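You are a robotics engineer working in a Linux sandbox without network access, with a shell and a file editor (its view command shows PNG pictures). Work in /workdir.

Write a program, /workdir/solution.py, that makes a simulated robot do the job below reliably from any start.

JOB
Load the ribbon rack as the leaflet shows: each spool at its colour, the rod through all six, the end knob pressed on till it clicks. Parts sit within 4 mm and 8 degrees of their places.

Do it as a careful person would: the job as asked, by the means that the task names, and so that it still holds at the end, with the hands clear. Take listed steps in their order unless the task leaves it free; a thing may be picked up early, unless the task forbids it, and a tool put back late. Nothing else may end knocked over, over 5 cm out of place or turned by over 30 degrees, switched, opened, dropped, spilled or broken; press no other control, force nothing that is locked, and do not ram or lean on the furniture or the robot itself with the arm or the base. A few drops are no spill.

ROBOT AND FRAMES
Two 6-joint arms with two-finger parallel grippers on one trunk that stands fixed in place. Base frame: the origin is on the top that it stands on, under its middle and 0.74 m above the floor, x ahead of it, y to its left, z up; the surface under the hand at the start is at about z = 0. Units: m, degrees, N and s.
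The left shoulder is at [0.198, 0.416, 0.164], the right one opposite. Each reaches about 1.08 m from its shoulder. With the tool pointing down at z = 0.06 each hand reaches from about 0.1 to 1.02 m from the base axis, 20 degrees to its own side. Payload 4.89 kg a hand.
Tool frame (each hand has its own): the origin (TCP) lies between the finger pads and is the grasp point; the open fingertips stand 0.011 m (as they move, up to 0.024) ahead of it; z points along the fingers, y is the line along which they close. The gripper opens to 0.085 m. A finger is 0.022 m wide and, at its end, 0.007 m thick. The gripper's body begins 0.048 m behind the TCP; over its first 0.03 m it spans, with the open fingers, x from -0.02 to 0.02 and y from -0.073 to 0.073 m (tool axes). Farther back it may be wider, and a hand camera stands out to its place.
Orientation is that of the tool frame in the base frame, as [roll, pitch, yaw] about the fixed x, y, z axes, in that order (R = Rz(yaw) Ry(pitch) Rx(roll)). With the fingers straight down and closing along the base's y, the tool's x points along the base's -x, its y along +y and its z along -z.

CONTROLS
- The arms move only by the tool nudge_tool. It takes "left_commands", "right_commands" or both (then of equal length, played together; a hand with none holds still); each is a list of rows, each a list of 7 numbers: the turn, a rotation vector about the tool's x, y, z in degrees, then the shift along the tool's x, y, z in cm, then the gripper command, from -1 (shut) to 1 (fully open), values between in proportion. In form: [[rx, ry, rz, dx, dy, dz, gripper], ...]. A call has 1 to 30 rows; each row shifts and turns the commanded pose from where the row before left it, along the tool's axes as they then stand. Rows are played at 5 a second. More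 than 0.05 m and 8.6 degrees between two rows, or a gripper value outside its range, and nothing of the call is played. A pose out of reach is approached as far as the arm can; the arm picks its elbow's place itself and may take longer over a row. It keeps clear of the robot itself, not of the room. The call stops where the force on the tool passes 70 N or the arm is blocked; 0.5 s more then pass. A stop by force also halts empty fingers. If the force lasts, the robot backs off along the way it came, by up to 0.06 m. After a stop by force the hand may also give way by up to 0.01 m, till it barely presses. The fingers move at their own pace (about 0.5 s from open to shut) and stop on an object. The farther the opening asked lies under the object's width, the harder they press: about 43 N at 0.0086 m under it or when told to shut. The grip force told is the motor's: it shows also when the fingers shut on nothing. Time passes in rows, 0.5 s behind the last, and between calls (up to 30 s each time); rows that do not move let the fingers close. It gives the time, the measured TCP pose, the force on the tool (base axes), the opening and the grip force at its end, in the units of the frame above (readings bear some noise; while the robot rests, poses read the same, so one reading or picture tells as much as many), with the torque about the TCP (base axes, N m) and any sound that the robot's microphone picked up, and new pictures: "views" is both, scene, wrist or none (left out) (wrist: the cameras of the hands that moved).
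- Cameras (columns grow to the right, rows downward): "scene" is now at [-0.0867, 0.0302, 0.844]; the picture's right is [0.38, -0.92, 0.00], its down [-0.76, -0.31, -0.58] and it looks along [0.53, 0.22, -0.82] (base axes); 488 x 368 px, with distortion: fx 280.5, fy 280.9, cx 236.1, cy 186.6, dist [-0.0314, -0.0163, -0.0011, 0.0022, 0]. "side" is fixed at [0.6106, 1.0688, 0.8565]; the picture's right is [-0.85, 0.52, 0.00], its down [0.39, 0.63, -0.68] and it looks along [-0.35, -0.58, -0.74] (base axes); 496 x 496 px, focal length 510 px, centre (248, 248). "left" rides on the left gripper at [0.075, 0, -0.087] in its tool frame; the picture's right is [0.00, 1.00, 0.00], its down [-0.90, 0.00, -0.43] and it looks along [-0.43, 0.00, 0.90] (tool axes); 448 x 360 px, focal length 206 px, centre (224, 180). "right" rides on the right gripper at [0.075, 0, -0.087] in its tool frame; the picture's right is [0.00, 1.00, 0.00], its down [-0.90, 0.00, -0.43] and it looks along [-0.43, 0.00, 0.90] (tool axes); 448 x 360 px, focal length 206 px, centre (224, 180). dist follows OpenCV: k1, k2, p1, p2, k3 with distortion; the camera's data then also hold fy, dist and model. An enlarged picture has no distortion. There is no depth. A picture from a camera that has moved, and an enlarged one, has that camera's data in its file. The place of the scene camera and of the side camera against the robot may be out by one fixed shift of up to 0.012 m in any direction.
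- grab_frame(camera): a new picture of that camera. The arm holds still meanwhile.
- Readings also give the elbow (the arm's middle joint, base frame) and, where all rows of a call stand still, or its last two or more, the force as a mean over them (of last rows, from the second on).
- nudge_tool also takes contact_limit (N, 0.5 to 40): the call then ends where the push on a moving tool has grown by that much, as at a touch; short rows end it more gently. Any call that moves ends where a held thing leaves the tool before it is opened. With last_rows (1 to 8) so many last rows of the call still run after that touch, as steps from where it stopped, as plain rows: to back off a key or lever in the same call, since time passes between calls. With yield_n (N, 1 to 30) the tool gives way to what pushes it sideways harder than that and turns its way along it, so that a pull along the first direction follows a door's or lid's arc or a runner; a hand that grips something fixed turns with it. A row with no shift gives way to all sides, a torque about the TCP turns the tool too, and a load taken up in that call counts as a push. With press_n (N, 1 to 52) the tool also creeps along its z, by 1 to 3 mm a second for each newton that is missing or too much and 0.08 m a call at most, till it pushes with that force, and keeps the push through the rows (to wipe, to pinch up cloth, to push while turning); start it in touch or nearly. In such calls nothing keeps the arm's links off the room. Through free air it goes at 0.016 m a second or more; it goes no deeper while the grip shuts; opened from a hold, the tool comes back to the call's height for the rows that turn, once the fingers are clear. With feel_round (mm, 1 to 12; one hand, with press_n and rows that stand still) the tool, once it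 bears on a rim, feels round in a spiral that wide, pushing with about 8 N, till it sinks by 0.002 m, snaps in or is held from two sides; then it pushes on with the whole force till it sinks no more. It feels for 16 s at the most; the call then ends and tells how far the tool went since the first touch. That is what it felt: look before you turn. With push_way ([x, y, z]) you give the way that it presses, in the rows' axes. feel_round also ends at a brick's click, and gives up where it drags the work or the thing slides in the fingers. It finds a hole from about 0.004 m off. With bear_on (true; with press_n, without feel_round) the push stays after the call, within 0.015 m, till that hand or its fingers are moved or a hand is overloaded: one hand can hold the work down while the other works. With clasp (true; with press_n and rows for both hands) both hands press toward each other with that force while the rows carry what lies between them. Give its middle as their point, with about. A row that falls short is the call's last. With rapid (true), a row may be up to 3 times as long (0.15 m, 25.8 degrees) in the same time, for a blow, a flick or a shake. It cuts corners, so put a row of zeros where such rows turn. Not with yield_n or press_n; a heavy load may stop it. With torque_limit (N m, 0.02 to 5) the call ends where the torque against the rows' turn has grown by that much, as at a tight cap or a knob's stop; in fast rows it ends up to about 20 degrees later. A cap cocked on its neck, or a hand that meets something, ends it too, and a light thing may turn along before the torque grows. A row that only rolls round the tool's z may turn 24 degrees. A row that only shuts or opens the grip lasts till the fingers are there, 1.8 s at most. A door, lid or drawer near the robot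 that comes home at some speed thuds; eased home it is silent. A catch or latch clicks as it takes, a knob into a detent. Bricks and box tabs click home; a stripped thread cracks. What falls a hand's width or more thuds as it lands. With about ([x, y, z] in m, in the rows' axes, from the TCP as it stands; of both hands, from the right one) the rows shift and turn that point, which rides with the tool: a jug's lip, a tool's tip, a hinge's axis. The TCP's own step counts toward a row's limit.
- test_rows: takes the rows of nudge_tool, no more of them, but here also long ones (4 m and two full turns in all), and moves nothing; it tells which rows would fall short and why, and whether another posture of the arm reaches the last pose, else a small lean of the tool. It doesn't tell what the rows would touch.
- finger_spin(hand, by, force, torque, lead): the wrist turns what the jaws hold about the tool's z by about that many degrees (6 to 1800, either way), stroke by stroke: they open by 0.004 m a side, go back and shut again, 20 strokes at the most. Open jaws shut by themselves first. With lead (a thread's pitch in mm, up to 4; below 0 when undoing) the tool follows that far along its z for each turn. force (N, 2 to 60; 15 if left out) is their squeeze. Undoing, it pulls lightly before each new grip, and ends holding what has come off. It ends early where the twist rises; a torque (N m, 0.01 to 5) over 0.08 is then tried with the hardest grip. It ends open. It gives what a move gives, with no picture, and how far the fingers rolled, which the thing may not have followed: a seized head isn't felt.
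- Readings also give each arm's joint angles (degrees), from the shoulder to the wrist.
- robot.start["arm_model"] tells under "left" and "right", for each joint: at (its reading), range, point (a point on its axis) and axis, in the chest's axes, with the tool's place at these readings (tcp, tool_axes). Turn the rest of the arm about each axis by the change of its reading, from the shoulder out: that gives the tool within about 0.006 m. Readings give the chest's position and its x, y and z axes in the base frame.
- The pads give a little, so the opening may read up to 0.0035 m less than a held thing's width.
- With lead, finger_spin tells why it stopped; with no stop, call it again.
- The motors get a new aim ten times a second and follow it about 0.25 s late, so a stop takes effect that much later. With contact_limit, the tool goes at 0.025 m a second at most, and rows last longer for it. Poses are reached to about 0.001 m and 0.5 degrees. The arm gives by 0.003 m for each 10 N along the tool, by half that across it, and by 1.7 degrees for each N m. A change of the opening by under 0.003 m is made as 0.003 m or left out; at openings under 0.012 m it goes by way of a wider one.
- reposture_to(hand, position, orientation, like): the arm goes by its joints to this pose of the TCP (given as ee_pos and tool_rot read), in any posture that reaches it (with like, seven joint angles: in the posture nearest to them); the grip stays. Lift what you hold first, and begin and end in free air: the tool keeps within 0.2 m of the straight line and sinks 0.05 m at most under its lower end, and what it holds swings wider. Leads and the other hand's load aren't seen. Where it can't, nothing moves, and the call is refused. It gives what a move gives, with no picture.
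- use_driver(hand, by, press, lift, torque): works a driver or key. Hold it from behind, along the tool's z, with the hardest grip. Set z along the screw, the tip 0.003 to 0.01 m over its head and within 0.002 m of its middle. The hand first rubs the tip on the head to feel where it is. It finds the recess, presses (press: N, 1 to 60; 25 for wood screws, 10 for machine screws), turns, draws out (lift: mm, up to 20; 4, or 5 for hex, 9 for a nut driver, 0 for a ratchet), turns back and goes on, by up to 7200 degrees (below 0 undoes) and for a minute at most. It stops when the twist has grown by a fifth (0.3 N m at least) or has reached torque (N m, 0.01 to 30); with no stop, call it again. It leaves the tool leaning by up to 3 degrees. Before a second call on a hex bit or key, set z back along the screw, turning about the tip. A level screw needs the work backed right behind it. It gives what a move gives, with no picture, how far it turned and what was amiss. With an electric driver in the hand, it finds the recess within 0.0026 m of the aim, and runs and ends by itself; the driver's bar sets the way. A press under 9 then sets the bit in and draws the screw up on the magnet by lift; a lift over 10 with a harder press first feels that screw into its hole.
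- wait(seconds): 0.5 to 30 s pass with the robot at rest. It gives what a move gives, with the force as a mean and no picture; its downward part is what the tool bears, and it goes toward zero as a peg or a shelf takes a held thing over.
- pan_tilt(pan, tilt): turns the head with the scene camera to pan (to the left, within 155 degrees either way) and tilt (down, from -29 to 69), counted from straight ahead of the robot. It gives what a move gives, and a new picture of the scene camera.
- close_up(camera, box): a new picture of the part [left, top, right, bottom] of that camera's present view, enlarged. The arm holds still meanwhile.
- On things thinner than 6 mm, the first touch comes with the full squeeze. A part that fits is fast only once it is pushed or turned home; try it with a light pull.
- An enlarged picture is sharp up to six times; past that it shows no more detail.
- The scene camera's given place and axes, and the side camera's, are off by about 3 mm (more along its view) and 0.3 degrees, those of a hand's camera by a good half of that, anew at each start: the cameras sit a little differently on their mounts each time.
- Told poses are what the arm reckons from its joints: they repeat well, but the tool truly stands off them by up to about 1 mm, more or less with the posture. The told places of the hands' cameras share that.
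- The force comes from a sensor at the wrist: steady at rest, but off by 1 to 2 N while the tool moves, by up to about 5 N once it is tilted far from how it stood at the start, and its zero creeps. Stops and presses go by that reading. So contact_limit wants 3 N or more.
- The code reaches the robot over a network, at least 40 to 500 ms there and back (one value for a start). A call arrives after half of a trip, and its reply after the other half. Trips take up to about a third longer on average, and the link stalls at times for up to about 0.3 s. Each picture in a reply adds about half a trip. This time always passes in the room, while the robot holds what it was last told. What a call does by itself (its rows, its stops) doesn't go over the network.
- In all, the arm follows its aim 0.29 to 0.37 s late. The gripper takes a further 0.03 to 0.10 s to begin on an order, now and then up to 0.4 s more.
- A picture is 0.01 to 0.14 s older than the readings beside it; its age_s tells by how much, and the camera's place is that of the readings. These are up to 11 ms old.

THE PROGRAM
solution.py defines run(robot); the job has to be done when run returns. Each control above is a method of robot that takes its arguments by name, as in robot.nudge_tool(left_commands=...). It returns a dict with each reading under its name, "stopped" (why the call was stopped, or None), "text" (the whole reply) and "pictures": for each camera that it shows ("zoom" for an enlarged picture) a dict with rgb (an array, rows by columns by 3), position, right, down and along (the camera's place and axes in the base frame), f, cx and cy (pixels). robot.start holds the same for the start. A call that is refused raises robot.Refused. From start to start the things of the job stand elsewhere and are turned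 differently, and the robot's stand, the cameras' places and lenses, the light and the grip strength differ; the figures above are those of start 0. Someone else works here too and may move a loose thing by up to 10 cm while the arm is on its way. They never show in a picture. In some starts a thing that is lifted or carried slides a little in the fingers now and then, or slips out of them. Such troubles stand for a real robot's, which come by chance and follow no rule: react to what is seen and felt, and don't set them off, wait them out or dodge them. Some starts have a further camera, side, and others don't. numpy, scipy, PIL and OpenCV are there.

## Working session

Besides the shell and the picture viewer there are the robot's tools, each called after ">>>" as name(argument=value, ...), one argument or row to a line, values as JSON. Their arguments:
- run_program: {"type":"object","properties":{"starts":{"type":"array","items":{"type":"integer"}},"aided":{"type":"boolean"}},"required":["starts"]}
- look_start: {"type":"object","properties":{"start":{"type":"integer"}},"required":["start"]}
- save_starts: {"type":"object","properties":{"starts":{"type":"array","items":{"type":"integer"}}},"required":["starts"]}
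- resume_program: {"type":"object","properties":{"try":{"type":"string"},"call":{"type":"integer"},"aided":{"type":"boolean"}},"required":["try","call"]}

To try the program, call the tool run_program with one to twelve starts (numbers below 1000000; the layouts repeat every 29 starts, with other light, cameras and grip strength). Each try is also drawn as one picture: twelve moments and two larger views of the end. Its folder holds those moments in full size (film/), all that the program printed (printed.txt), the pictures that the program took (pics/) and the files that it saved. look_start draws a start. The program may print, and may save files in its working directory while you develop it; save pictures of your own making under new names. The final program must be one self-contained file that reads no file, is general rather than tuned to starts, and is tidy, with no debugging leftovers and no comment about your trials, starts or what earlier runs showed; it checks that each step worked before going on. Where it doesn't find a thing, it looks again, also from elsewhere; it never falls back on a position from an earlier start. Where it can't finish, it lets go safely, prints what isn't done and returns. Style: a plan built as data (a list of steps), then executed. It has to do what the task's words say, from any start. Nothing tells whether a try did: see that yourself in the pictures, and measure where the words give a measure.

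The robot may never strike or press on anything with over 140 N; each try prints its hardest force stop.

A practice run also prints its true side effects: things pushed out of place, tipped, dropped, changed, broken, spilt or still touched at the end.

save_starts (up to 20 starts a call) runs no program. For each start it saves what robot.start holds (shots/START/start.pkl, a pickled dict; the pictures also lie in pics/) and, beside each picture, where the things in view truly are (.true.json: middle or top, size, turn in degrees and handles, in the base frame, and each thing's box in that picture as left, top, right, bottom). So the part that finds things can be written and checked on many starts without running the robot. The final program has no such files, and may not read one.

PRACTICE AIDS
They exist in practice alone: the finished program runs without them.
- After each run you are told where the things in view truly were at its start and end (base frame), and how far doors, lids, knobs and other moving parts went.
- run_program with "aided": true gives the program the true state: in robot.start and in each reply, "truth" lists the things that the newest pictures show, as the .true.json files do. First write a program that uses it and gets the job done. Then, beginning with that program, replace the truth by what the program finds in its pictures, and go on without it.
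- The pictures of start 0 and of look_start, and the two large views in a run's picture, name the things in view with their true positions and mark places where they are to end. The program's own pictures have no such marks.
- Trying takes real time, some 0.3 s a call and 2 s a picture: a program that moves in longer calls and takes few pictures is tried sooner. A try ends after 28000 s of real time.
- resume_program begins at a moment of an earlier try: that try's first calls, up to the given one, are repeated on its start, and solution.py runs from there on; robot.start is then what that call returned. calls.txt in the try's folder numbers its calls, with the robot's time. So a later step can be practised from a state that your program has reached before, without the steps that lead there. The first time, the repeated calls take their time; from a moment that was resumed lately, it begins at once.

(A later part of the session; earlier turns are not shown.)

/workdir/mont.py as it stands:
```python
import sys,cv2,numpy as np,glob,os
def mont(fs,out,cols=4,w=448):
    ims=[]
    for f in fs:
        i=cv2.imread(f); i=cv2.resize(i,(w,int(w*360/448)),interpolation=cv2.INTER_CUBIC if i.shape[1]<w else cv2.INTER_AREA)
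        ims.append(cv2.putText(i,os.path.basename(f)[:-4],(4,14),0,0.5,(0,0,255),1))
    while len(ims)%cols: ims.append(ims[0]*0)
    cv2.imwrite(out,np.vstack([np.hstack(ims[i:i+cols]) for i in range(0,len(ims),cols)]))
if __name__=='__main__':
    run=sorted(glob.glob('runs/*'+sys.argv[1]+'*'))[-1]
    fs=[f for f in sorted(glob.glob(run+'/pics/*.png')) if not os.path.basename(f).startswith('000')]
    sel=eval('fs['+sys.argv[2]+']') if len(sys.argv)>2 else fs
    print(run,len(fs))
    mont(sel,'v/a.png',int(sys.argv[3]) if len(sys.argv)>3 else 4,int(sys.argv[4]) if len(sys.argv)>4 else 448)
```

>>> run_program(
  starts=[420,421,422,423,424,425,426,427,428,429],
)

```text
start 420: the program ran to its end; ended at 805 s after 384 calls; force stops 0; side effects: none; picture: runs/038_start420/film.png
truly, at the start (base frame, m): ribbon rack middle [0.35, 0.373, 0.04], turned 160.0 degrees; red ribbon spool middle [0.227, 0.028, 0.022], turned -4.0 degrees; orange ribbon spool middle [0.388, 0.509, 0.022], turned 72.0 degrees; yellow ribbon spool middle [0.313, 0.078, 0.022], turned 116.0 degrees; green ribbon spool middle [0.22, 0.653, 0.022], turned -55.0 degrees; blue ribbon spool middle [0.403, 0.699, 0.022], turned -122.0 degrees; purple ribbon spool middle [0.285, 0.56, 0.022], turned 167.0 degrees; spool rod middle [0.45, 0.109, 0.03], turned -180.0 degrees; rod end knob middle [0.449, 0.58, 0.02], turned -105.0 degrees; storage label middle [0.267, 0.825, 0.075], turned -90.0 degrees; label feeder middle [0.293, 0.825, 0.038], turned -90.0 degrees; washing soda box middle [0.317, 0.965, 0.018], turned 3.0 degrees; rod rest middle [0.45, 0.111, 0.02], turned -90.0 degrees; liner box middle [0.317, 1.05, 0.02], turned -2.0 degrees; ribbon rack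 leaflet middle [0.622, 0.312, 0.142], turned -90.0 degrees; carton leaflet middle [0.516, 1.14, 0.133], turned -90.0 degrees
truly, at the end (base frame, m): ribbon rack middle [0.355, 0.314, 0.04], turned -90.0 degrees; red ribbon spool middle [0.36, 0.395, 0.051], turned 0.0 degrees; orange ribbon spool middle [0.36, 0.363, 0.051], turned -180.0 degrees; yellow ribbon spool middle [0.361, 0.331, 0.051], turned 0.0 degrees; green ribbon spool middle [0.361, 0.299, 0.051], turned -180.0 degrees; blue ribbon spool middle [0.361, 0.267, 0.051], turned -180.0 degrees; purple ribbon spool middle [0.361, 0.235, 0.051], turned 0.0 degrees; spool rod middle [0.361, 0.31, 0.053], turned -180.0 degrees; rod end knob middle [0.36, 0.432, 0.053], turned -180.0 degrees; ribbon rack leaflet middle [0.622, 0.312, 0.142], turned -90.0 degrees; grey work board middle [0.464, 0.311, 0.005], turned -90.0 degrees; rod rest middle [0.45, 0.111, 0.02], turned -90.0 degrees; polishing cloth middle [0.285, -0.185, 0.019], its own corners [[0.326, -0.287, 0.002], [0.292, -0.167, 0.001], [0.291, -0.086, 0.001], [0.172, -0.256, 0.001]], 35% lying open
Could not stand the rack where both ends can be reached: the left fingers shut to 0 mm, not to 54 mm.
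Could not put the yellow spool at its dot: the left hand was stopped on its way: stopped in row 13 (left hand): the held thing left the tool; the commanded pose is now the measured one.
The rack is loaded and the knob has clicked.

start 421: the program ran to its end; ended at 606 s after 338 calls; force stops 0; side effects: none; picture: runs/038_start421/film.png
truly, at the start (base frame, m): ribbon rack middle [0.363, 0.376, 0.04], turned 149.0 degrees; red ribbon spool middle [0.239, -0.014, 0.022], turned 124.0 degrees; orange ribbon spool middle [0.385, 0.528, 0.022], turned 157.0 degrees; yellow ribbon spool middle [0.195, 0.183, 0.019], turned 105.0 degrees; green ribbon spool middle [0.26, 0.646, 0.022], turned -95.0 degrees; blue ribbon spool middle [0.426, 0.717, 0.022], turned 92.0 degrees; purple ribbon spool middle [0.284, 0.561, 0.022], turned -90.0 degrees; spool rod middle [0.453, 0.139, 0.03], turned -180.0 degrees; rod end knob middle [0.447, 0.523, 0.02], turned 175.0 degrees; storage label middle [0.267, 0.825, 0.075], turned -90.0 degrees; label feeder middle [0.293, 0.825, 0.038], turned -90.0 degrees; washing soda box middle [0.317, 0.965, 0.018], turned 3.0 degrees; rod rest middle [0.452, 0.142, 0.02], turned -90.0 degrees; liner box middle [0.317, 1.05, 0.02], turned -2.0 degrees; carton leaflet middle [0.516, 1.14, 0.133], turned -90.0 degrees; polishing cloth middle [0.285, -0.185, 0.019], its own corners [[0.326, -0.287, 0.002], [0.292, -0.167, 0.001], [0.291, -0.086, 0.001], [0.172, -0.256, 0.001]], 35% lying open
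truly, at the end (base frame, m): ribbon rack middle [0.37, 0.328, 0.04], turned -102.0 degrees; red ribbon spool middle [0.392, 0.407, 0.051], turned 168.0 degrees; orange ribbon spool middle [0.385, 0.375, 0.051], turned 168.0 degrees; yellow ribbon spool middle [0.379, 0.344, 0.051], turned 168.0 degrees; green ribbon spool middle [0.372, 0.311, 0.051], turned 168.0 degrees; blue ribbon spool middle [0.366, 0.281, 0.051], turned -12.0 degrees; purple ribbon spool middle [0.36, 0.25, 0.051], turned 168.0 degrees; spool rod middle [0.375, 0.323, 0.053], turned 168.0 degrees; rod end knob middle [0.399, 0.443, 0.053], turned -12.0 degrees; ribbon rack leaflet middle [0.625, 0.343, 0.142], turned -90.0 degrees; grey work board middle [0.466, 0.342, 0.005], turned -90.0 degrees; polishing cloth middle [0.285, -0.185, 0.019], its own corners [[0.326, -0.287, 0.002], [0.292, -0.167, 0.001], [0.291, -0.086, 0.001], [0.172, -0.256, 0.001]], 35% lying open; rod rest middle [0.452, 0.142, 0.02], turned -90.0 degrees
Could not stand the rack where both ends can be reached: the left hand touched something on its way in.
The rack is loaded and the knob has clicked.

start 422: the program ran to its end; ended at 644 s after 326 calls; force stops 0; side effects: none; picture: runs/038_start422/film.png
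truly, at the start (base frame, m): ribbon rack middle [0.375, 0.352, 0.04], turned -20.0 degrees; red ribbon spool middle [0.198, -0.011, 0.022], turned 8.0 degrees; orange ribbon spool middle [0.371, 0.483, 0.022], turned -164.0 degrees; yellow ribbon spool middle [0.174, 0.167, 0.019], turned -62.0 degrees; green ribbon spool middle [0.22, 0.649, 0.022], turned -108.0 degrees; blue ribbon spool middle [0.343, 0.657, 0.022], turned 146.0 degrees; purple ribbon spool middle [0.274, 0.512, 0.022], turned -96.0 degrees; spool rod middle [0.437, 0.125, 0.03], turned 179.0 degrees; rod end knob middle [0.469, 0.545, 0.02], turned 95.0 degrees; storage label middle [0.267, 0.825, 0.075], turned -90.0 degrees; label feeder middle [0.293, 0.825, 0.038], turned -90.0 degrees; rod rest middle [0.436, 0.128, 0.02], turned -91.0 degrees; washing soda box middle [0.317, 0.965, 0.018], turned 3.0 degrees; liner box middle [0.317, 1.05, 0.02], turned -2.0 degrees; ribbon rack leaflet middle [0.614, 0.324, 0.142], turned -91.0 degrees; polishing cloth middle [0.285, -0.185, 0.019], its own corners [[0.326, -0.287, 0.002], [0.292, -0.167, 0.001], [0.291, -0.086, 0.001], [0.172, -0.256, 0.001]], 35% lying open
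truly, at the end (base frame, m): ribbon rack middle [0.363, 0.306, 0.04], turned -104.0 degrees; red ribbon spool middle [0.388, 0.384, 0.051], turned -14.0 degrees; orange ribbon spool middle [0.38, 0.353, 0.051], turned 166.0 degrees; yellow ribbon spool middle [0.372, 0.32, 0.051], turned -14.0 degrees; green ribbon spool middle [0.365, 0.291, 0.051], turned 166.0 degrees; blue ribbon spool middle [0.357, 0.26, 0.051], turned 166.0 degrees; purple ribbon spool middle [0.349, 0.229, 0.051], turned 166.0 degrees; spool rod middle [0.368, 0.301, 0.053], turned 166.0 degrees; rod end knob middle [0.397, 0.42, 0.053], turned 166.0 degrees; ribbon rack leaflet middle [0.614, 0.324, 0.142], turned -91.0 degrees; grey work board middle [0.455, 0.328, 0.005], turned -91.0 degrees; polishing cloth middle [0.285, -0.185, 0.019], its own corners [[0.326, -0.287, 0.002], [0.292, -0.167, 0.001], [0.291, -0.086, 0.001], [0.172, -0.256, 0.001]], 35% lying open; rod rest middle [0.438, 0.128, 0.02], turned -91.0 degrees
The rack is loaded and the knob has clicked.

start 423: the program ran to its end; ended at 641 s after 315 calls; force stops 0; side effects: none; picture: runs/038_start423/film.png
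truly, at the start (base frame, m): ribbon rack middle [0.393, 0.373, 0.04], turned 167.0 degrees; red ribbon spool middle [0.306, -0.032, 0.022], turned -141.0 degrees; orange ribbon spool middle [0.426, 0.581, 0.022], turned 22.0 degrees; yellow ribbon spool middle [0.213, 0.167, 0.022], turned -124.0 degrees; green ribbon spool middle [0.263, 0.638, 0.022], turned -93.0 degrees; blue ribbon spool middle [0.372, 0.7, 0.022], turned -29.0 degrees; purple ribbon spool middle [0.269, 0.546, 0.022], turned 52.0 degrees; spool rod middle [0.458, 0.138, 0.03], turned 180.0 degrees; rod end knob middle [0.449, 0.468, 0.02], turned -94.0 degrees; rod rest middle [0.457, 0.14, 0.02], turned -90.0 degrees; ribbon rack leaflet middle [0.631, 0.34, 0.142], turned -90.0 degrees; grey work board middle [0.472, 0.34, 0.005], turned -90.0 degrees; polishing cloth middle [0.285, -0.185, 0.019], its own corners [[0.326, -0.287, 0.002], [0.292, -0.167, 0.001], [0.291, -0.086, 0.001], [0.172, -0.256, 0.001]], 35% lying open; storage label middle [0.267, 0.825, 0.075], turned -90.0 degrees; label feeder middle [0.293, 0.825, 0.038], turned -90.0 degrees
truly, at the end (base frame, m): ribbon rack middle [0.345, 0.343, 0.04], turned -90.0 degrees; red ribbon spool middle [0.351, 0.425, 0.051], turned 180.0 degrees; orange ribbon spool middle [0.351, 0.393, 0.051], turned -1.0 degrees; yellow ribbon spool middle [0.351, 0.361, 0.051], turned -1.0 degrees; green ribbon spool middle [0.35, 0.329, 0.051], turned 179.0 degrees; blue ribbon spool middle [0.35, 0.297, 0.051], turned 0.0 degrees; purple ribbon spool middle [0.35, 0.263, 0.051], turned 0.0 degrees; spool rod middle [0.351, 0.339, 0.053], turned 179.0 degrees; rod end knob middle [0.352, 0.462, 0.053], turned 180.0 degrees; ribbon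 rack leaflet middle [0.631, 0.34, 0.142], turned -90.0 degrees; grey work board middle [0.472, 0.34, 0.005], turned -90.0 degrees; polishing cloth middle [0.285, -0.185, 0.019], its own corners [[0.326, -0.287, 0.002], [0.292, -0.167, 0.001], [0.291, -0.086, 0.001], [0.172, -0.256, 0.001]], 35% lying open; rod rest middle [0.457, 0.14, 0.02], turned -90.0 degrees
The rack is loaded and the knob has clicked.

start 424: the program ran to its end; ended at 664 s after 320 calls; force stops 0; side effects: none; picture: runs/038_start424/film.png
truly, at the start (base frame, m): ribbon rack middle [0.276, 0.374, 0.04], turned 2.0 degrees; red ribbon spool middle [0.208, 0.017, 0.022], turned -111.0 degrees; orange ribbon spool middle [0.372, 0.472, 0.022], turned 85.0 degrees; yellow ribbon spool middle [0.21, 0.222, 0.022], turned -48.0 degrees; green ribbon spool middle [0.217, 0.653, 0.022], turned -87.0 degrees; blue ribbon spool middle [0.33, 0.68, 0.022], turned -51.0 degrees; purple ribbon spool middle [0.226, 0.471, 0.022], turned 104.0 degrees; spool rod middle [0.407, 0.139, 0.03], turned -177.0 degrees; rod end knob middle [0.383, 0.598, 0.02], turned 12.0 degrees; storage label middle [0.267, 0.825, 0.075], turned -90.0 degrees; label feeder middle [0.293, 0.825, 0.038], turned -90.0 degrees; washing soda box middle [0.317, 0.965, 0.018], turned 3.0 degrees; rod rest middle [0.406, 0.141, 0.02], turned -87.0 degrees; liner box middle [0.317, 1.05, 0.02], turned -2.0 degrees; ribbon rack leaflet middle [0.57, 0.349, 0.142], turned -87.0 degrees; polishing cloth middle [0.285, -0.185, 0.019], its own corners [[0.326, -0.287, 0.002], [0.292, -0.167, 0.001], [0.291, -0.086, 0.001], [0.172, -0.256, 0.001]], 35% lying open
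truly, at the end (base frame, m): ribbon rack middle [0.335, 0.311, 0.04], turned -99.0 degrees; red ribbon spool middle [0.354, 0.389, 0.051], turned -9.0 degrees; orange ribbon spool middle [0.349, 0.357, 0.051], turned 171.0 degrees; yellow ribbon spool middle [0.344, 0.326, 0.051], turned 171.0 degrees; green ribbon spool middle [0.339, 0.294, 0.051], turned 171.0 degrees; blue ribbon spool middle [0.334, 0.263, 0.051], turned 171.0 degrees; purple ribbon spool middle [0.329, 0.23, 0.051], turned -9.0 degrees; spool rod middle [0.341, 0.305, 0.053], turned 171.0 degrees; rod end knob middle [0.36, 0.426, 0.053], turned 171.0 degrees; ribbon rack leaflet middle [0.57, 0.349, 0.142], turned -87.0 degrees; grey work board middle [0.412, 0.342, 0.005], turned -87.0 degrees; rod rest middle [0.408, 0.141, 0.02], turned -87.0 degrees; polishing cloth middle [0.285, -0.185, 0.019], its own corners [[0.326, -0.287, 0.002], [0.292, -0.167, 0.001], [0.291, -0.086, 0.001], [0.172, -0.256, 0.001]], 35% lying open
The rack is loaded and the knob has clicked.

start 425: the program ran to its end; ended at 635 s after 315 calls; force stops 0; side effects: none; picture: runs/038_start425/film.png
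truly, at the start (base frame, m): ribbon rack middle [0.352, 0.339, 0.04], turned -104.0 degrees; red ribbon spool middle [0.337, -0.033, 0.022], turned 85.0 degrees; orange ribbon spool middle [0.384, 0.53, 0.022], turned 68.0 degrees; yellow ribbon spool middle [0.199, 0.105, 0.019], turned -128.0 degrees; green ribbon spool middle [0.196, 0.655, 0.019], turned -68.0 degrees; blue ribbon spool middle [0.363, 0.61, 0.022], turned 6.0 degrees; purple ribbon spool middle [0.292, 0.56, 0.022], turned -90.0 degrees; spool rod middle [0.458, 0.138, 0.03], turned 180.0 degrees; rod end knob middle [0.446, 0.519, 0.02], turned 178.0 degrees; storage label middle [0.267, 0.825, 0.075], turned -90.0 degrees; label feeder middle [0.293, 0.825, 0.038], turned -90.0 degrees; washing soda box middle [0.317, 0.965, 0.018], turned 3.0 degrees; liner box middle [0.317, 1.05, 0.02], turned -2.0 degrees; rod rest middle [0.457, 0.14, 0.02], turned -90.0 degrees; carton leaflet middle [0.516, 1.14, 0.133], turned -90.0 degrees; polishing cloth middle [0.285, -0.185, 0.019], its own corners [[0.326, -0.287, 0.002], [0.292, -0.167, 0.001], [0.291, -0.086, 0.001], [0.172, -0.256, 0.001]], 35% lying open
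truly, at the end (base frame, m): ribbon rack middle [0.352, 0.342, 0.04], turned -104.0 degrees; red ribbon spool middle [0.378, 0.418, 0.051], turned 166.0 degrees; orange ribbon spool middle [0.37, 0.386, 0.051], turned 166.0 degrees; yellow ribbon spool middle [0.362, 0.356, 0.051], turned -14.0 degrees; green ribbon spool middle [0.354, 0.324, 0.051], turned 166.0 degrees; blue ribbon spool middle [0.346, 0.293, 0.051], turned 166.0 degrees; purple ribbon spool middle [0.338, 0.262, 0.051], turned 166.0 degrees; spool rod middle [0.357, 0.335, 0.053], turned 166.0 degrees; rod end knob middle [0.387, 0.454, 0.053], turned -14.0 degrees; ribbon rack leaflet middle [0.631, 0.34, 0.142], turned -90.0 degrees; grey work board middle [0.472, 0.34, 0.005], turned -90.0 degrees; polishing cloth middle [0.285, -0.185, 0.019], its own corners [[0.326, -0.287, 0.002], [0.292, -0.167, 0.001], [0.291, -0.086, 0.001], [0.172, -0.256, 0.001]], 35% lying open; rod rest middle [0.457, 0.14, 0.02], turned -90.0 degrees
The rack is loaded and the knob has clicked.

start 426: the program ran to its end; ended at 585 s after 311 calls; force stops 0; side effects: none; picture: runs/038_start426/film.png
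truly, at the start (base frame, m): ribbon rack middle [0.333, 0.407, 0.04], turned -113.0 degrees; red ribbon spool middle [0.237, -0.021, 0.022], turned -55.0 degrees; orange ribbon spool middle [0.376, 0.579, 0.022], turned -90.0 degrees; yellow ribbon spool middle [0.259, 0.193, 0.022], turned 40.0 degrees; green ribbon spool middle [0.238, 0.666, 0.022], turned -150.0 degrees; blue ribbon spool middle [0.427, 0.733, 0.022], turned 134.0 degrees; purple ribbon spool middle [0.286, 0.579, 0.022], turned -90.0 degrees; spool rod middle [0.45, 0.156, 0.03], turned 180.0 degrees; rod end knob middle [0.475, 0.55, 0.02], turned -61.0 degrees; storage label middle [0.267, 0.825, 0.075], turned -90.0 degrees; label feeder middle [0.293, 0.825, 0.038], turned -90.0 degrees; washing soda box middle [0.317, 0.965, 0.018], turned 3.0 degrees; liner box middle [0.317, 1.05, 0.02], turned -2.0 degrees; rod rest middle [0.449, 0.158, 0.02], turned -90.0 degrees; ribbon rack leaflet middle [0.624, 0.357, 0.142], turned -90.0 degrees; grey work board middle [0.465, 0.358, 0.005], turned -90.0 degrees
truly, at the end (base frame, m): ribbon rack middle [0.37, 0.389, 0.04], turned -90.0 degrees; red ribbon spool middle [0.376, 0.47, 0.051], turned 0.0 degrees; orange ribbon spool middle [0.376, 0.437, 0.051], turned 0.0 degrees; yellow ribbon spool middle [0.376, 0.406, 0.051], turned 180.0 degrees; green ribbon spool middle [0.376, 0.374, 0.051], turned 0.0 degrees; blue ribbon spool middle [0.376, 0.342, 0.051], turned 180.0 degrees; purple ribbon spool middle [0.376, 0.31, 0.051], turned 180.0 degrees; spool rod middle [0.376, 0.385, 0.053], turned 180.0 degrees; rod end knob middle [0.376, 0.507, 0.053], turned 180.0 degrees; ribbon rack leaflet middle [0.624, 0.357, 0.142], turned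 -90.0 degrees; grey work board middle [0.465, 0.358, 0.005], turned -90.0 degrees; polishing cloth middle [0.285, -0.185, 0.019], its own corners [[0.326, -0.287, 0.002], [0.292, -0.167, 0.001], [0.291, -0.086, 0.001], [0.172, -0.256, 0.001]], 35% lying open; rod rest middle [0.449, 0.158, 0.02], turned -90.0 degrees
The rack is loaded and the knob has clicked.

start 427: the program ran to its end; ended at 784 s after 402 calls; force stops 0; side effects: none; picture: runs/038_start427/film.png
truly, at the start (base frame, m): ribbon rack middle [0.31, 0.338, 0.04], turned -89.0 degrees; red ribbon spool middle [0.208, -0.014, 0.022], turned -155.0 degrees; orange ribbon spool middle [0.361, 0.505, 0.022], turned -63.0 degrees; yellow ribbon spool middle [0.287, 0.112, 0.022], turned -115.0 degrees; green ribbon spool middle [0.228, 0.682, 0.022], turned -164.0 degrees; blue ribbon spool middle [0.34, 0.638, 0.022], turned -89.0 degrees; purple ribbon spool middle [0.208, 0.471, 0.022], turned -116.0 degrees; spool rod middle [0.426, 0.117, 0.03], turned -179.0 degrees; rod end knob middle [0.421, 0.588, 0.02], turned -71.0 degrees; rod rest middle [0.425, 0.12, 0.02], turned -89.0 degrees; ribbon rack leaflet middle [0.595, 0.323, 0.142], turned -89.0 degrees; grey work board middle [0.436, 0.32, 0.005], turned -89.0 degrees; polishing cloth middle [0.285, -0.185, 0.019], its own corners [[0.326, -0.287, 0.002], [0.292, -0.167, 0.001], [0.291, -0.086, 0.001], [0.172, -0.256, 0.001]], 35% lying open; storage label middle [0.267, 0.825, 0.075], turned -90.0 degrees
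truly, at the end (base frame, m): ribbon rack middle [0.354, 0.304, 0.04], turned -101.0 degrees; red ribbon spool middle [0.376, 0.382, 0.051], turned -11.0 degrees; orange ribbon spool middle [0.369, 0.35, 0.051], turned -11.0 degrees; yellow ribbon spool middle [0.363, 0.319, 0.051], turned -11.0 degrees; green ribbon spool middle [0.357, 0.287, 0.051], turned 169.0 degrees; blue ribbon spool middle [0.35, 0.256, 0.051], turned 169.0 degrees; purple ribbon spool middle [0.344, 0.225, 0.051], turned 169.0 degrees; spool rod middle [0.359, 0.298, 0.053], turned 169.0 degrees; rod end knob middle [0.383, 0.418, 0.053], turned 169.0 degrees; ribbon rack leaflet middle [0.595, 0.323, 0.142], turned -89.0 degrees; grey work board middle [0.436, 0.32, 0.005], turned -89.0 degrees; rod rest middle [0.425, 0.12, 0.02], turned -89.0 degrees; polishing cloth middle [0.285, -0.185, 0.019], its own corners [[0.326, -0.287, 0.002], [0.292, -0.167, 0.001], [0.291, -0.086, 0.001], [0.172, -0.256, 0.001]], 35% lying open
Could not put the yellow spool at its dot: the yellow spool has slipped out of the fingers.
Could not press the knob on at the red end: the knob has slipped out of the fingers.
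The rack is loaded and the knob has clicked.

start 428: the program ran to its end; ended at 595 s after 329 calls; force stops 0; side effects: none; picture: runs/038_start428/film.png
truly, at the start (base frame, m): ribbon rack middle [0.348, 0.396, 0.04], turned -85.0 degrees; red ribbon spool middle [0.292, -0.005, 0.022], turned -33.0 degrees; orange ribbon spool middle [0.382, 0.56, 0.022], turned -90.0 degrees; yellow ribbon spool middle [0.322, 0.168, 0.022], turned 166.0 degrees; green ribbon spool middle [0.203, 0.669, 0.02], turned 104.0 degrees; blue ribbon spool middle [0.402, 0.74, 0.02], turned -72.0 degrees; purple ribbon spool middle [0.249, 0.578, 0.022], turned 66.0 degrees; spool rod middle [0.458, 0.138, 0.03], turned 180.0 degrees; rod end knob middle [0.489, 0.518, 0.02], turned -23.0 degrees; storage label middle [0.267, 0.825, 0.075], turned -90.0 degrees; label feeder middle [0.293, 0.825, 0.038], turned -90.0 degrees; washing soda box middle [0.317, 0.965, 0.018], turned 3.0 degrees; liner box middle [0.317, 1.05, 0.02], turned -2.0 degrees; rod rest middle [0.457, 0.14, 0.02], turned -90.0 degrees; carton leaflet middle [0.516, 1.14, 0.133], turned -90.0 degrees; polishing cloth middle [0.285, -0.185, 0.019], its own corners [[0.326, -0.287, 0.002], [0.292, -0.167, 0.001], [0.291, -0.086, 0.001], [0.172, -0.256, 0.001]], 35% lying open
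truly, at the end (base frame, m): ribbon rack middle [0.378, 0.37, 0.04], turned -90.0 degrees; red ribbon spool middle [0.384, 0.451, 0.051], turned 0.0 degrees; orange ribbon spool middle [0.384, 0.419, 0.051], turned 0.0 degrees; yellow ribbon spool middle [0.384, 0.387, 0.051], turned 0.0 degrees; green ribbon spool middle [0.384, 0.355, 0.051], turned -180.0 degrees; blue ribbon spool middle [0.385, 0.322, 0.051], turned 0.0 degrees; purple ribbon spool middle [0.385, 0.29, 0.051], turned 0.0 degrees; spool rod middle [0.384, 0.365, 0.053], turned -180.0 degrees; rod end knob middle [0.384, 0.488, 0.053], turned -180.0 degrees; ribbon rack leaflet middle [0.631, 0.34, 0.142], turned -90.0 degrees; grey work board middle [0.472, 0.34, 0.005], turned -90.0 degrees; polishing cloth middle [0.285, -0.185, 0.019], its own corners [[0.326, -0.287, 0.002], [0.292, -0.167, 0.001], [0.291, -0.086, 0.001], [0.172, -0.256, 0.001]], 35% lying open; rod rest middle [0.458, 0.14, 0.02], turned -89.0 degrees
The rack is loaded and the knob has clicked.

start 429: the program ran to its end; ended at 609 s after 321 calls; force stops 0; side effects: none; picture: runs/038_start429/film.png
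truly, at the start (base frame, m): ribbon rack middle [0.331, 0.36, 0.04], turned -92.0 degrees; red ribbon spool middle [0.212, 0.058, 0.022], turned 167.0 degrees; orange ribbon spool middle [0.354, 0.534, 0.022], turned -92.0 degrees; yellow ribbon spool middle [0.238, 0.197, 0.022], turned -106.0 degrees; green ribbon spool middle [0.252, 0.647, 0.022], turned -65.0 degrees; blue ribbon spool middle [0.377, 0.659, 0.022], turned -92.0 degrees; purple ribbon spool middle [0.266, 0.544, 0.022], turned 134.0 degrees; spool rod middle [0.436, 0.134, 0.03], turned 178.0 degrees; rod end knob middle [0.418, 0.443, 0.02], turned -144.0 degrees; storage label middle [0.267, 0.825, 0.075], turned -90.0 degrees; label feeder middle [0.293, 0.825, 0.038], turned -90.0 degrees; washing soda box middle [0.317, 0.965, 0.018], turned 3.0 degrees; liner box middle [0.317, 1.05, 0.02], turned -2.0 degrees; rod rest middle [0.435, 0.137, 0.02], turned -92.0 degrees; polishing cloth middle [0.285, -0.185, 0.019], its own corners [[0.326, -0.287, 0.002], [0.292, -0.167, 0.001], [0.291, -0.086, 0.001], [0.172, -0.256, 0.001]], 35% lying open; carton leaflet middle [0.516, 1.14, 0.133], turned -90.0 degrees
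truly, at the end (base frame, m): ribbon rack middle [0.332, 0.364, 0.04], turned -92.0 degrees; red ribbon spool middle [0.341, 0.445, 0.051], turned 178.0 degrees; orange ribbon spool middle [0.34, 0.413, 0.051], turned -2.0 degrees; yellow ribbon spool middle [0.339, 0.381, 0.051], turned 178.0 degrees; green ribbon spool middle [0.338, 0.348, 0.051], turned 178.0 degrees; blue ribbon spool middle [0.337, 0.316, 0.051], turned 178.0 degrees; purple ribbon spool middle [0.336, 0.284, 0.051], turned -2.0 degrees; spool rod middle [0.338, 0.359, 0.053], turned 178.0 degrees; rod end knob middle [0.342, 0.482, 0.053], turned -2.0 degrees; ribbon rack leaflet middle [0.615, 0.331, 0.142], turned -92.0 degrees; grey work board middle [0.457, 0.336, 0.005], turned -92.0 degrees; polishing cloth middle [0.285, -0.185, 0.019], its own corners [[0.326, -0.287, 0.002], [0.292, -0.167, 0.001], [0.291, -0.086, 0.001], [0.172, -0.256, 0.001]], 35% lying open; rod rest middle [0.436, 0.137, 0.02], turned -92.0 degrees
Could not put the yellow spool at its dot: the yellow spool has slipped out of the fingers.
Could not take the hands clear: the left hand fell short of its aim.
The rack is loaded and the knob has clicked.
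```

View /workdir/runs/037_start412/film.png

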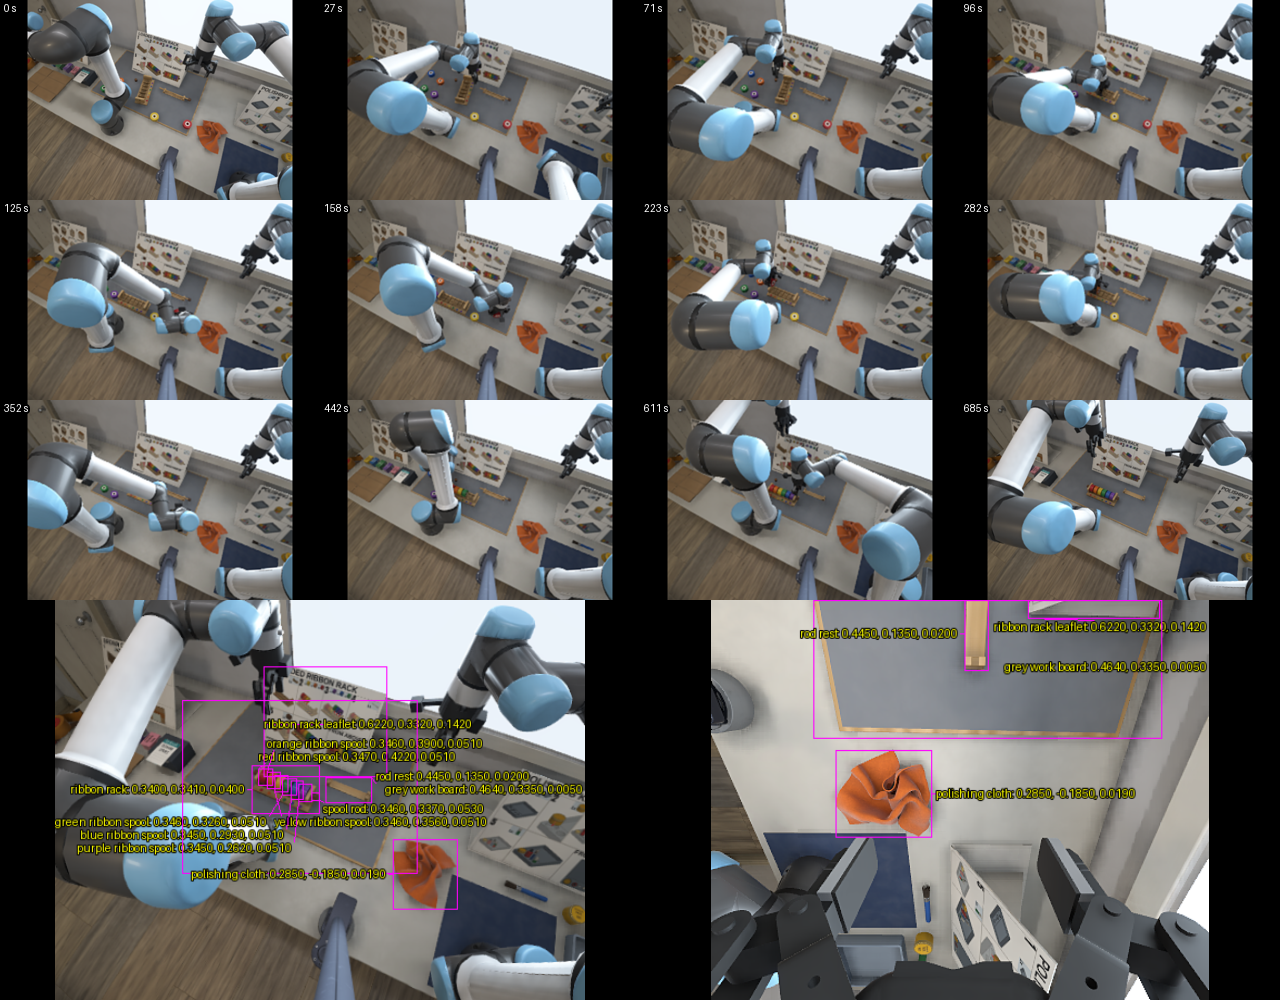

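```bash
cd /workdir && cat pic.py && head -5 runs/038_start420/calls.txt | cut -c1-220 && sed -n 20,75p runs/038_start420/calls.txt | cut -c1-200
```

```text
"""pic.py RUN call [call ...]: montage of the pictures taken at these calls"""
import sys, glob, os, re
from mont import mont
def picture_of(run, call):
    calls = [int(l.split()[0]) for l in open(f'/workdir/runs/{run}/calls.txt') if re.search('close_up|grab_frame', l)]
    fs = [f for f in sorted(glob.glob(f'/workdir/runs/{run}/pics/*.png')) if not os.path.basename(f).startswith('000')]
    return fs[calls[-len(fs):].index(call)]
if __name__ == '__main__':
    fs = [picture_of(sys.argv[1], int(c)) for c in sys.argv[2:]]
    print(fs); mont(fs, 'v/a.png', min(3, len(fs)), 520)
1 2.1 s nudge_tool
2 4.0 s nudge_tool
3 7.6 s nudge_tool
4 7.9 s grab_frame
5 13.0 s nudge_tool
20 39.7 s close_up
21 42.8 s nudge_tool
22 49.4 s nudge_tool
23 49.8 s close_up
24 55.2 s nudge_tool
25 60.1 s nudge_tool
26 60.5 s close_up
27 67.8 s nudge_tool
28 70.8 s nudge_tool
29 71.1 s close_up
30 76.7 s nudge_tool
31 77.0 s close_up
32 79.4 s nudge_tool
33 79.7 s close_up
34 84.2 s nudge_tool
35 88.2 s nudge_tool
36 88.5 s close_up
37 92.2 s nudge_tool
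38 92.5 s close_up
39 95.9 s nudge_tool
40 96.2 s close_up
41 100.0 s nudge_tool
42 102.4 s nudge_tool
43 102.8 s close_up
44 105.0 s nudge_tool
45 108.3 s nudge_tool
46 109.9 s nudge_tool
47 111.8 s wait
48 115.7 s nudge_tool
49 116.9 s nudge_tool
50 119.9 s nudge_tool
51 121.7 s nudge_tool
52 122.8 s nudge_tool
53 125.4 s nudge_tool
54 125.8 s close_up
55 129.1 s nudge_tool
56 129.4 s close_up
57 134.4 s nudge_tool
58 134.7 s close_up
59 138.9 s nudge_tool
60 139.2 s close_up
61 142.6 s nudge_tool
62 143.0 s close_up
63 146.9 s nudge_tool
64 149.7 s nudge_tool
65 150.1 s close_up
66 152.5 s nudge_tool
67 155.9 s nudge_tool
68 158.1 s nudge_tool
69 159.3 s nudge_tool
70 163.7 s nudge_tool
71 165.4 s nudge_tool
72 167.6 s nudge_tool
73 169.1 s nudge_tool
74 170.6 s nudge_tool
75 172.4 s nudge_tool
```

```bash
cd /workdir && wc -l src/*.py && sed -n 1,175p src/i_job.py
```

```text
   269 src/a_base.py
   106 src/b_arm.py
   229 src/c_body.py
   178 src/d_vision.py
   155 src/e_finders.py
   136 src/f_table.py
   257 src/g_planner.py
   250 src/h_hands.py
   413 src/i_job.py
    41 src/j_plan.py
  2034 total


# ---------------------------------------------------------------- the steps of the job

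class Job(Worker):
    """Each step looks at how things stand, does what is left of it and checks the result."""

    HELD_PRESS, MOST_PRESS = 25.0, 55.0

    def undone(self):
        """What the job still lacks, in words."""
        fitted = self.table.fitted
        lacks = [f"the {colour} spool is not in its slot" for colour in COLOURS if colour not in fitted]
        lacks += ["the rod is not through"] * int(self.table.rod_out() > 2.5 * MM)
        return lacks + ["the knob has not clicked onto the rod"] * ("knob" not in fitted or not self.body.clicked)

    # Finding things.

    def find_work(self):
        table, pictures = self.table, []
        if table.board is not None:
            return
        for hand in HANDS:
            self.gather(hand)
        for x, y in ((0.3, 0.35), (0.34, 0.15), (0.36, 0.55)):
            for hand, side in (("right", -1), ("left", 1)):
                self.travel(hand, downward(x, side * y, self.HIGH))
                pictures.append(self.eyes.wide(hand))
            board = find_board(pictures)
            leaflet = None if board is None else find_leaflet(pictures, board)
            if leaflet is not None:
                table.board, table.leaflet = board, leaflet
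                return
        raise Trouble("the board and its leaflet are not to be seen")

    def overviews(self):
        """Ever more pictures of the board, from straight above and then from other sides, with the area to search."""
        (front, back), _ = self.table.area(0.06)
        corners = np.array([(x, y, 0) for x in (-0.175, 0.175) for y in (-0.225, 0.225)])
        rounds = ((0, 0, 0.2, 0.06), (180, 15, 0.3, 0.06), (90, 0, 0.12, 0.15), (-90, 0, 0.4, 0.3))
        for yaw, lean, spread, margin in rounds:
            pictures = []
            for y in (-spread, spread):
                middle = ((front + back) / 2, self.table.board[1, 3] + y, BOARD_TOP)
                with contextlib.suppress(NoRoom):
                    hand = self.face(middle + corners, 0.44, yaws=yaw + np.array([0, -25, 25]), leans=(lean,))
                    pictures.append(self.eyes.close(hand, middle + corners) if margin < 0.1 else self.eyes.wide(hand))
            if pictures:
                yield pictures, self.table.area(margin)

    def seek(self, names):
        """Look over the table until all the named parts are found."""
        table, missing = self.table, list(names)
        table.surveyed = False
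        for pictures, area in self.overviews():
            for name in list(missing):
                pose = self.locate(name, pictures, area)
                if pose is not None:
                    table.loose[name] = pose
                    missing.remove(name)
            if not missing:
                return
        raise Trouble(f"the {title(missing[0])} is not to be seen")

    def calibrate(self, hand):
        """Learn how the hand's camera sits on its mount, from the rack's dots seen from all sides."""
        if hand in self.eyes.checked:
            return
        self.inspect("rack", 0.26, hands=[hand])
        rack = self.table.pose("rack")
        dots, pictures = key_points("rack", rack), []
        options = self.planner.views(hand, dots, 0.24, range(0, 360, 15), (0, -25, 25))
        for yaw in (-135, -45, 45, 135):
            wanted = downward(0, 0, 0, yaw)
            pose, = self.planner.cheapest([(cost + np.linalg.norm(rotation_between(pose, wanted)) / 25, pose)
                                           for cost, pose in options], "look at the rack")
            self.travel(hand, pose)
            pictures.append(self.eyes.close(hand, dots))
        rack, found, mount = fit(pictures, shapes_of("rack"), rack, (0.01, 0.01, 0.5 * MM, 0, 0, 3), 6 * MM,
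                                 mount_freedom=(2 * MM,) * 3 + (0.2,) * 3)
        if np.mean(found) < 0.7:
            raise Trouble("the views of the rack do not agree")
        self.table.loose["rack"], self.eyes.mount[hand] = rack, mount
        self.eyes.checked.add(hand)

    def find_rack(self):
        self.seek(["rack"])

    def find_parts(self):
        """See what is in the rack and find every other part."""
        table = self.table
        self.review_slots()
        if "rest" in table.loose and "rod" not in table.loose and "knob" not in table.fitted:
            self.review_rod()
        missing = [name for name in ("rod", "knob", *COLOURS) if name not in table.fitted]
        if missing:
            self.seek(missing)
        if "rest" not in table.loose:
            rod = table.pose("rod")
            x, y, _ = place(rod @ shift(z=-ROD_LENGTH / 2))
            table.loose["rest"] = frame((x, y, BOARD_TOP), UP, np.cross(axis(rod), UP))
        table.surveyed = True

    def review_slots(self):
        """See from above which spools sit in their slots."""
        table = self.table
        rack = table.pose("rack")
        points = np.vstack([key_points("rack", rack)] + [key_points(name, rack @ seat(name)) for name in COLOURS])
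        picture = self.look(points, 0.27, dislike=above(apply(rack, [0, -0.03, 0])))
        self.refit_rack([picture])
        rack = table.pose("rack")
        for colour in COLOURS:
            pose, found, _ = fit([picture], shapes_of(colour, 1), rack @ seat(colour),
                                 (2 * MM, 2 * MM, MM, 0, 3, 3), 5 * MM, rack[:3, :3])
            if found[0] > 0.4 and distance(pose, rack @ seat(colour)) < 4.5 * MM:
                table.fitted[colour] = seat(colour)
                table.loose.pop(colour, None)
            elif "rod" not in table.fitted:
                table.fitted.pop(colour, None)

    def review_rod(self, other_stays=False):
        """See with the right hand's camera whether the rod is in the rack, and how far."""
        table = self.table
        rack, out = table.pose("rack"), min(table.rod_out(), 0.15)
        head = rack @ ROD_HOME @ shift(z=-out) @ ROD_HEAD
        picture = self.look(np.vstack([key_points("knob", head @ shift(z=-0.02)), key_points("rack", rack)[2:]]), 0.24,
                            hands=["right"], other_stays=other_stays,
                            dislike=above(apply(rack, [PLATE_OUTER + 0.02, -0.03, 0])))
        self.refit_rack([picture])
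        rack = table.pose("rack")
        guesses = [rack @ ROD_HOME @ shift(z=-z) for z in np.arange(0, out + 0.03, 0.01)]
        rod = find_on_axis("rod", [picture], guesses, rack)
        if rod is None:
            table.fitted.pop("rod", None)
        else:
            table.fitted["rod"] = inverse(rack) @ rod
            table.loose.pop("rod", None)

    # The rack and the spools.

    def turn_rack(self):
        """Stand the empty rack across the board, its purple end to the right, where both ends can be reached."""
        for _ in range(4):
            move = None if self.table.fitted else self.planner.rack_move()
            if move is None:
                return
            hand, grip, goal = move
            if self.take(hand, "rack", grip):
                self.rise(hand, 0.02)
                self.set_down(hand, goal)
            self.inspect("rack")
        raise Trouble("the rack does not come to stand where both its ends can be reached")

    def pick_up(self, name, ways):
        """Take a spool or the knob in a way that leads to its place; while there is none, set it on its rim."""
        for _ in range(6):
            try:
                hand, grip, stand = self.planner.taking(name, ways())
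            except NoRoom:
                self.inspect(name)
                hand, grip, stand = self.planner.taking(name, ways())
            if self.take(hand, name, grip):
                self.rise(hand, 0.035)
                if stand is None:
                    return hand
                self.set_down(hand, stand)
        raise Trouble(f"the {title(name)} does not stay in place")

    def load_spool(self, colour):
        """Stand the spool on its rim, take it from above and lower it into the slot at its dot."""
        body, table = self.body, self.table
        if colour in table.fitted:
            return
        hand = self.pick_up(colour, lambda: self.planner.seatings(colour))
        if not any(self.lower_spool(hand, colour) for _ in range(4)):
```

```bash
cd /workdir && python3 pic.py 038_start420 40 43 54 && sed -n 1,250p src/h_hands.py
```

```text
['/workdir/runs/038_start420/pics/053_zoom.png', '/workdir/runs/038_start420/pics/057_zoom.png', '/workdir/runs/038_start420/pics/071_zoom.png']


# ---------------------------------------------------------------- moving about, looking, taking and setting down

def around(pose, margin):
    """The x range and y range around a pose."""
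    return tuple((middle - margin, middle + margin) for middle in place(pose)[:2])


def key_points(name, pose):
    """Points that a picture of the part has to hold."""
    if name == "rack":
        return apply(pose, [(SLOT_X[colour], DOT_Y, DOT_Z) for colour in COLOURS])
    return np.vstack([solid.skin(0.03) for solid in solids_of(name, pose)])


def above(point):
    """A cost for a camera's place that grows with its distance from the upright through the point."""
    return lambda camera: 20 * math.dist(camera[:2], point[:2])


class Worker:
    """The robot at its table: what every step of the job is made of."""

    ARM_GAP, EASY_REACH, LOW, HIGH, TOUCH = 0.04, 0.62, 0.105, 0.4, 5.0

    def __init__(self, robot):
        self.body, self.table = Body(robot), Table()
        self.eyes, self.planner = Eyes(self.body), Planner(self.body, self.table)
        self.taken_at, self.way_out = {}, {}

    # Moving about.

    def travel(self, hand, goal, then=(), other_stays=False):
        """Take the hand to the goal, with the other arm clear of it there and at the poses that follow."""
        body, other = self.body, OTHER[hand]
        needed = body.outline(hand, np.array([goal, *then])).reshape(-1, 4)
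        if not other_stays and room_between(needed, body.standing(other)) < self.ARM_GAP:
            self.park(other, needed)
        legs = body.route(hand, goal, self.table.solids(), body.standing(other))
        if legs is None and not other_stays:
            self.park(other, np.vstack([needed, body.standing(hand)]))
            legs = body.route(hand, goal, self.table.solids(), body.standing(other))
        if legs is None:
            raise Trouble(f"the {hand} hand finds no free way")
        body.follow(hand, legs)

    def park(self, hand, needed):
        """Take the arm up and away from the balls that mark the room needed."""
        body, arm = self.body, self.body.arms[hand]
        now, solids = arm.joints(body.aim[hand]), self.table.solids()
        joints = np.array([(pan, lift, elbow, lift + elbow, 90, np.clip(now[5], -120, 120))
                           for pan in range(-105, 31, 15) for lift, elbow in ((0, 88), (-25, 105), (-15, 70))], float)
        poses = arm.poses(joints)
        gaps = np.array([room_between(balls, needed) for balls in body.outline(hand, poses)])
        merits = np.minimum(gaps, 0.2) - np.abs(joints - now).max(1) / 1500
        for i in np.argsort(-merits)[:8]:
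            legs = body.route(hand, poses[i], solids, body.standing(OTHER[hand])) if gaps[i] > 0.01 else None
            if legs is not None:
                return body.follow(hand, legs)
        raise Trouble(f"the {hand} arm cannot get out of the way")

    def gather(self, hand):
        """Raise the hand over all that may stand on the table and, if it is far out, draw it toward its shoulder."""
        aim = self.body.aim[hand]
        out = (place(aim) - self.body.arms[hand].base) * [1, 1, 0]
        goal = moved(aim, -out * max(0.0, 1 - self.EASY_REACH / np.linalg.norm(out)))
        self.body.slide(hand, raised(goal, max(0.0, self.HIGH - aim[2, 3])), 0.02)

    def rise(self, hand, height):
        self.body.slide(hand, raised(self.body.aim[hand], height), 0.02)

    def approach(self, hand, goal):
        """Go straight to the goal, where nothing should be touched."""
        if self.body.feel(hand, goal, self.TOUCH):
            raise Trouble(f"the {hand} hand touched something on its way in")
        self.body.expect_free(hand, None)

    def settle(self, hand, goal, tolerance=0.4 * MM, point=(0, 0, 0)):
        """Trim the aim until this point of the tool frame reads as standing where the goal has it."""
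        for _ in range(3):
            miss = apply(goal, point) - apply(self.body.pose(hand), point)
            if np.linalg.norm(miss) < tolerance:
                return
            self.approach(hand, moved(self.body.aim[hand], 0.7 * miss))

    def way_to(self, hand, goal, direction):
        """How far the hand still is from the goal along a direction."""
        return (place(goal) - place(self.body.pose(hand))) @ direction

    # Looking.

    def face(self, points, reach, other_stays=False, **options):
        """Bring a camera to where it sees the points. Returns its hand."""
        body, middle = self.body, middle_of(points)
        if other_stays:
            options["others"] = body.standing(OTHER[options["hands"][0]])
        hand, pose = self.planner.view(points, reach, **options)
        width = min(0.15, np.linalg.norm(points - middle, axis=1).max())
        sight = line((*middle, width), (*apply(pose, CAMERA_PLACE), 0.03), 6)
        if not other_stays and room_between(sight, body.standing(OTHER[hand])) < 0:
            self.park(OTHER[hand], np.vstack([sight, body.outline(hand, pose[None])[0]]))
        self.travel(hand, pose, other_stays=other_stays)
        return hand

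    def look(self, points, reach, **options):
        """An enlarged picture of the points from a place chosen for it."""
        return self.eyes.close(self.face(points, reach, **options), points)

    def locate(self, name, pictures, area):
        table = self.table
        if name == "rack":
            return find_rack(pictures, area)
        if name == "rod":
            return find_rod(pictures, area)
        if name in COLOURS:
            return find_round(name, pictures, area, table.floor, hint=table.loose.get(name))
        heads = [place(table.pose("rod") @ ROD_HEAD)] if "rod" in {**table.loose, **table.fitted} else []
        knob = find_round(name, pictures, area, table.floor, heads, table.loose.get(name))
        return None if knob is None else with_bore_seen(knob, pictures)

    def measure(self, hand, name):
        """Look at a loose part from where the hand stands. Returns how far it lies from where it was thought."""
        before = self.table.pose(name)
        middle = before @ shift(z=-ROD_LENGTH / 2) if name == "rod" else before
        pose = self.locate(name, [self.eyes.close(hand, key_points(name, before))], around(middle, 0.012))
        if pose is None:
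            pose = self.locate(name, [self.eyes.wide(hand)], around(middle, 0.12))
        if pose is None:
            raise Trouble(f"the {title(name)} is not where it was")
        if name in COLOURS or name == "knob":
            sign = math.copysign(1, axis(pose) @ axis(before)) if name in COLOURS else 1
            spin = before[:3, 0] if abs(axis(pose) @ before[:3, 0]) < 0.9 else None
            pose = frame(place(pose), sign * axis(pose), spin)
        self.table.loose[name] = pose
        return np.linalg.norm(key_points(name, pose) - key_points(name, before), axis=1).max()

    def inspect(self, name, reach=0.22, **options):
        """Bring a camera over a loose part and measure it."""
        for _ in range(3):
            hand = self.face(key_points(name, self.table.pose(name)), reach, **options)
            if self.measure(hand, name) < 0.012:
                return
        raise Trouble(f"the {title(name)} does not stay in place")

    def refit_rack(self, pictures, dots=3):
        """Measure the rack in pictures that show at least so many of its dots. Returns how far it had moved."""
        before = self.table.pose("rack")
        freedom = (5 * MM, 5 * MM, 0.5 * MM * (len(pictures) > 1), 0, 0, 3)
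        pose, found, _ = fit(pictures, shapes_of("rack"), raised(before, BOARD_TOP - before[2, 3]), freedom, 6 * MM)
        if np.sum(np.greater(found, 0.6)) < dots:
            raise Trouble("the rack is not where it was")
        self.table.loose["rack"] = pose
        return np.linalg.norm(key_points("rack", pose) - key_points("rack", before), axis=1).max()

    def refit_spool(self, hand, picture):
        """Measure how the held spool lies in the fingers."""
        tool, (colour, held) = self.body.pose(hand), self.body.held[hand]
        pose, found, _ = fit([picture], shapes_of(colour), tool @ held, (3 * MM, 0.5 * MM, 2 * MM, 0, 4, 0.5),
                             0.011, tool[:3, :3])
        if max(found) < 0.6:
            raise Trouble(f"the {title(colour)} does not lie in the fingers as it was taken")
        self.body.hold(hand, colour, inverse(tool) @ pose)

    def refit_knob(self, hand):
        """Measure how far the held knob has slid, by its dark upper edge in front of the rack's wood."""
        tool, (_, held) = self.body.pose(hand), self.body.held[hand]
        knob = tool @ held
        picture = self.eyes.close(hand, key_points("knob", knob)).against_wood(place(knob))
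        sight = frame(place(knob), place(knob) - place(picture.pose), tool[:3, 0])
        pose, found, _ = fit([picture], lambda _: [("dark", 1, knob_cloud())], knob, (3 * MM, 0, 0, 0, 0, 0),
                             4 * MM, sight[:3, :3])
        if found[0] > 0.2:
            self.body.hold(hand, "knob", inverse(tool) @ pose)

    # Taking and setting down.

    def take(self, hand, name, grip, look=True):
        """Grip a part at the planned pose. Returns False if the part has been moved and a new plan is due."""
        body, grip = self.body, inverse(self.table.pose(name)) @ grip
        body.set_opening(hand, OPENING[name])
        planned = self.table.pose(name) @ grip
        self.travel(hand, raised(planned, Planner.HOVER), [planned])
        if look and self.measure(hand, name) > 6 * MM:
            return False
        goal = self.table.pose(name) @ grip
        self.approach(hand, raised(goal, 0.06))
        self.approach(hand, goal)
        self.settle(hand, goal, 0.8 * MM)
        self.shut(hand, name)
        self.taken_at[hand] = body.aim[hand]
        held = inverse(body.pose(hand)) @ self.table.loose.pop(name)
        body.hold(hand, name, shift(y=-held[1, 3]) @ held)
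        return True

    def shut(self, hand, name):
        reached = self.body.set_opening(hand, 0.0)
        if not -3.5 * MM < reached - WIDTH[name] < 2 * MM:
            raise Trouble(f"the {hand} fingers shut to {reached / MM:.0f} mm, not to {WIDTH[name] / MM:.0f} mm")

    def release(self, hand, opening):
        """Open the fingers. Returns the pose of what they held."""
        pose = self.body.pose(hand) @ self.body.held[hand][1]
        self.body.forget(hand)
        self.body.set_opening(hand, opening)
        return pose

    def set_down(self, hand, goal, slack=0.012):
        """Lower the held part until it bears, within `slack` of the goal's height, let go of it and rise."""
        body, (name, _) = self.body, self.body.held[hand]
        self.travel(hand, raised(goal, 0.025), [goal, raised(goal, Planner.HOVER)])
        if not body.feel(hand, raised(goal, 8 * MM), 4.0):
            body.feel(hand, raised(goal, -8 * MM), 4.0, 2 * MM)
        if self.way_to(hand, goal, -UP) > slack and not body.has_slid(hand):
            raise Trouble(f"something lies where the {title(name)} was to stand")
        self.table.loose[name] = self.release(hand, OPENING[name])
        body.slide(hand, raised(body.aim[hand], 0.015), 5 * MM)
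        self.rise(hand, Planner.HOVER - 0.015)

    def let_go(self):
        """Back each hand out of the work, raise it and put back what it still holds."""
        body = self.body
        body.call("wait", seconds=1.0)
        with contextlib.suppress(Trouble):
            body.check_grips()
        for hand in HANDS:
            if body.has_slid(hand) and body.aim[hand][2, 3] < self.LOW:
                self.release(hand, OPENING[body.held[hand][0]])
            if not body.held[hand] and body.asked[hand] == 0 and body.opening(hand) > 2 * MM:
                body.set_opening(hand, min(body.opening(hand) + 0.016, FULL_OPENING))
            if hand in self.way_out and body.feel(hand, self.way_out.pop(hand), 20.0) and body.held[hand]:
                self.release(hand, OPENING[body.held[hand][0]])
            body.feel(hand, raised(body.aim[hand], np.clip(0.2 - body.aim[hand][2, 3], 0, 0.07)), 15.0)
        for hand in HANDS:
            with contextlib.suppress(Trouble):
                if body.held[hand]:
                    self.set_down(hand, self.taken_at[hand], np.inf)
            if body.held[hand]:
                body.feel(hand, raised(body.aim[hand], -body.aim[hand][2, 3]), 4.0)
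                self.release(hand, OPENING[body.held[hand][0]])
                self.rise(hand, Planner.HOVER)

    def withdraw(self):
        """Take both hands high and away from the board."""
        body = self.body
        middle = (0.4, 0.0, 0.0) if self.table.board is None else place(self.table.board)
        for hand in HANDS:
            self.park(hand, np.vstack([body.standing(OTHER[hand]), (*middle, 0.15)]))
            if not body.held[hand]:
                body.set_opening(hand, FULL_OPENING)
```

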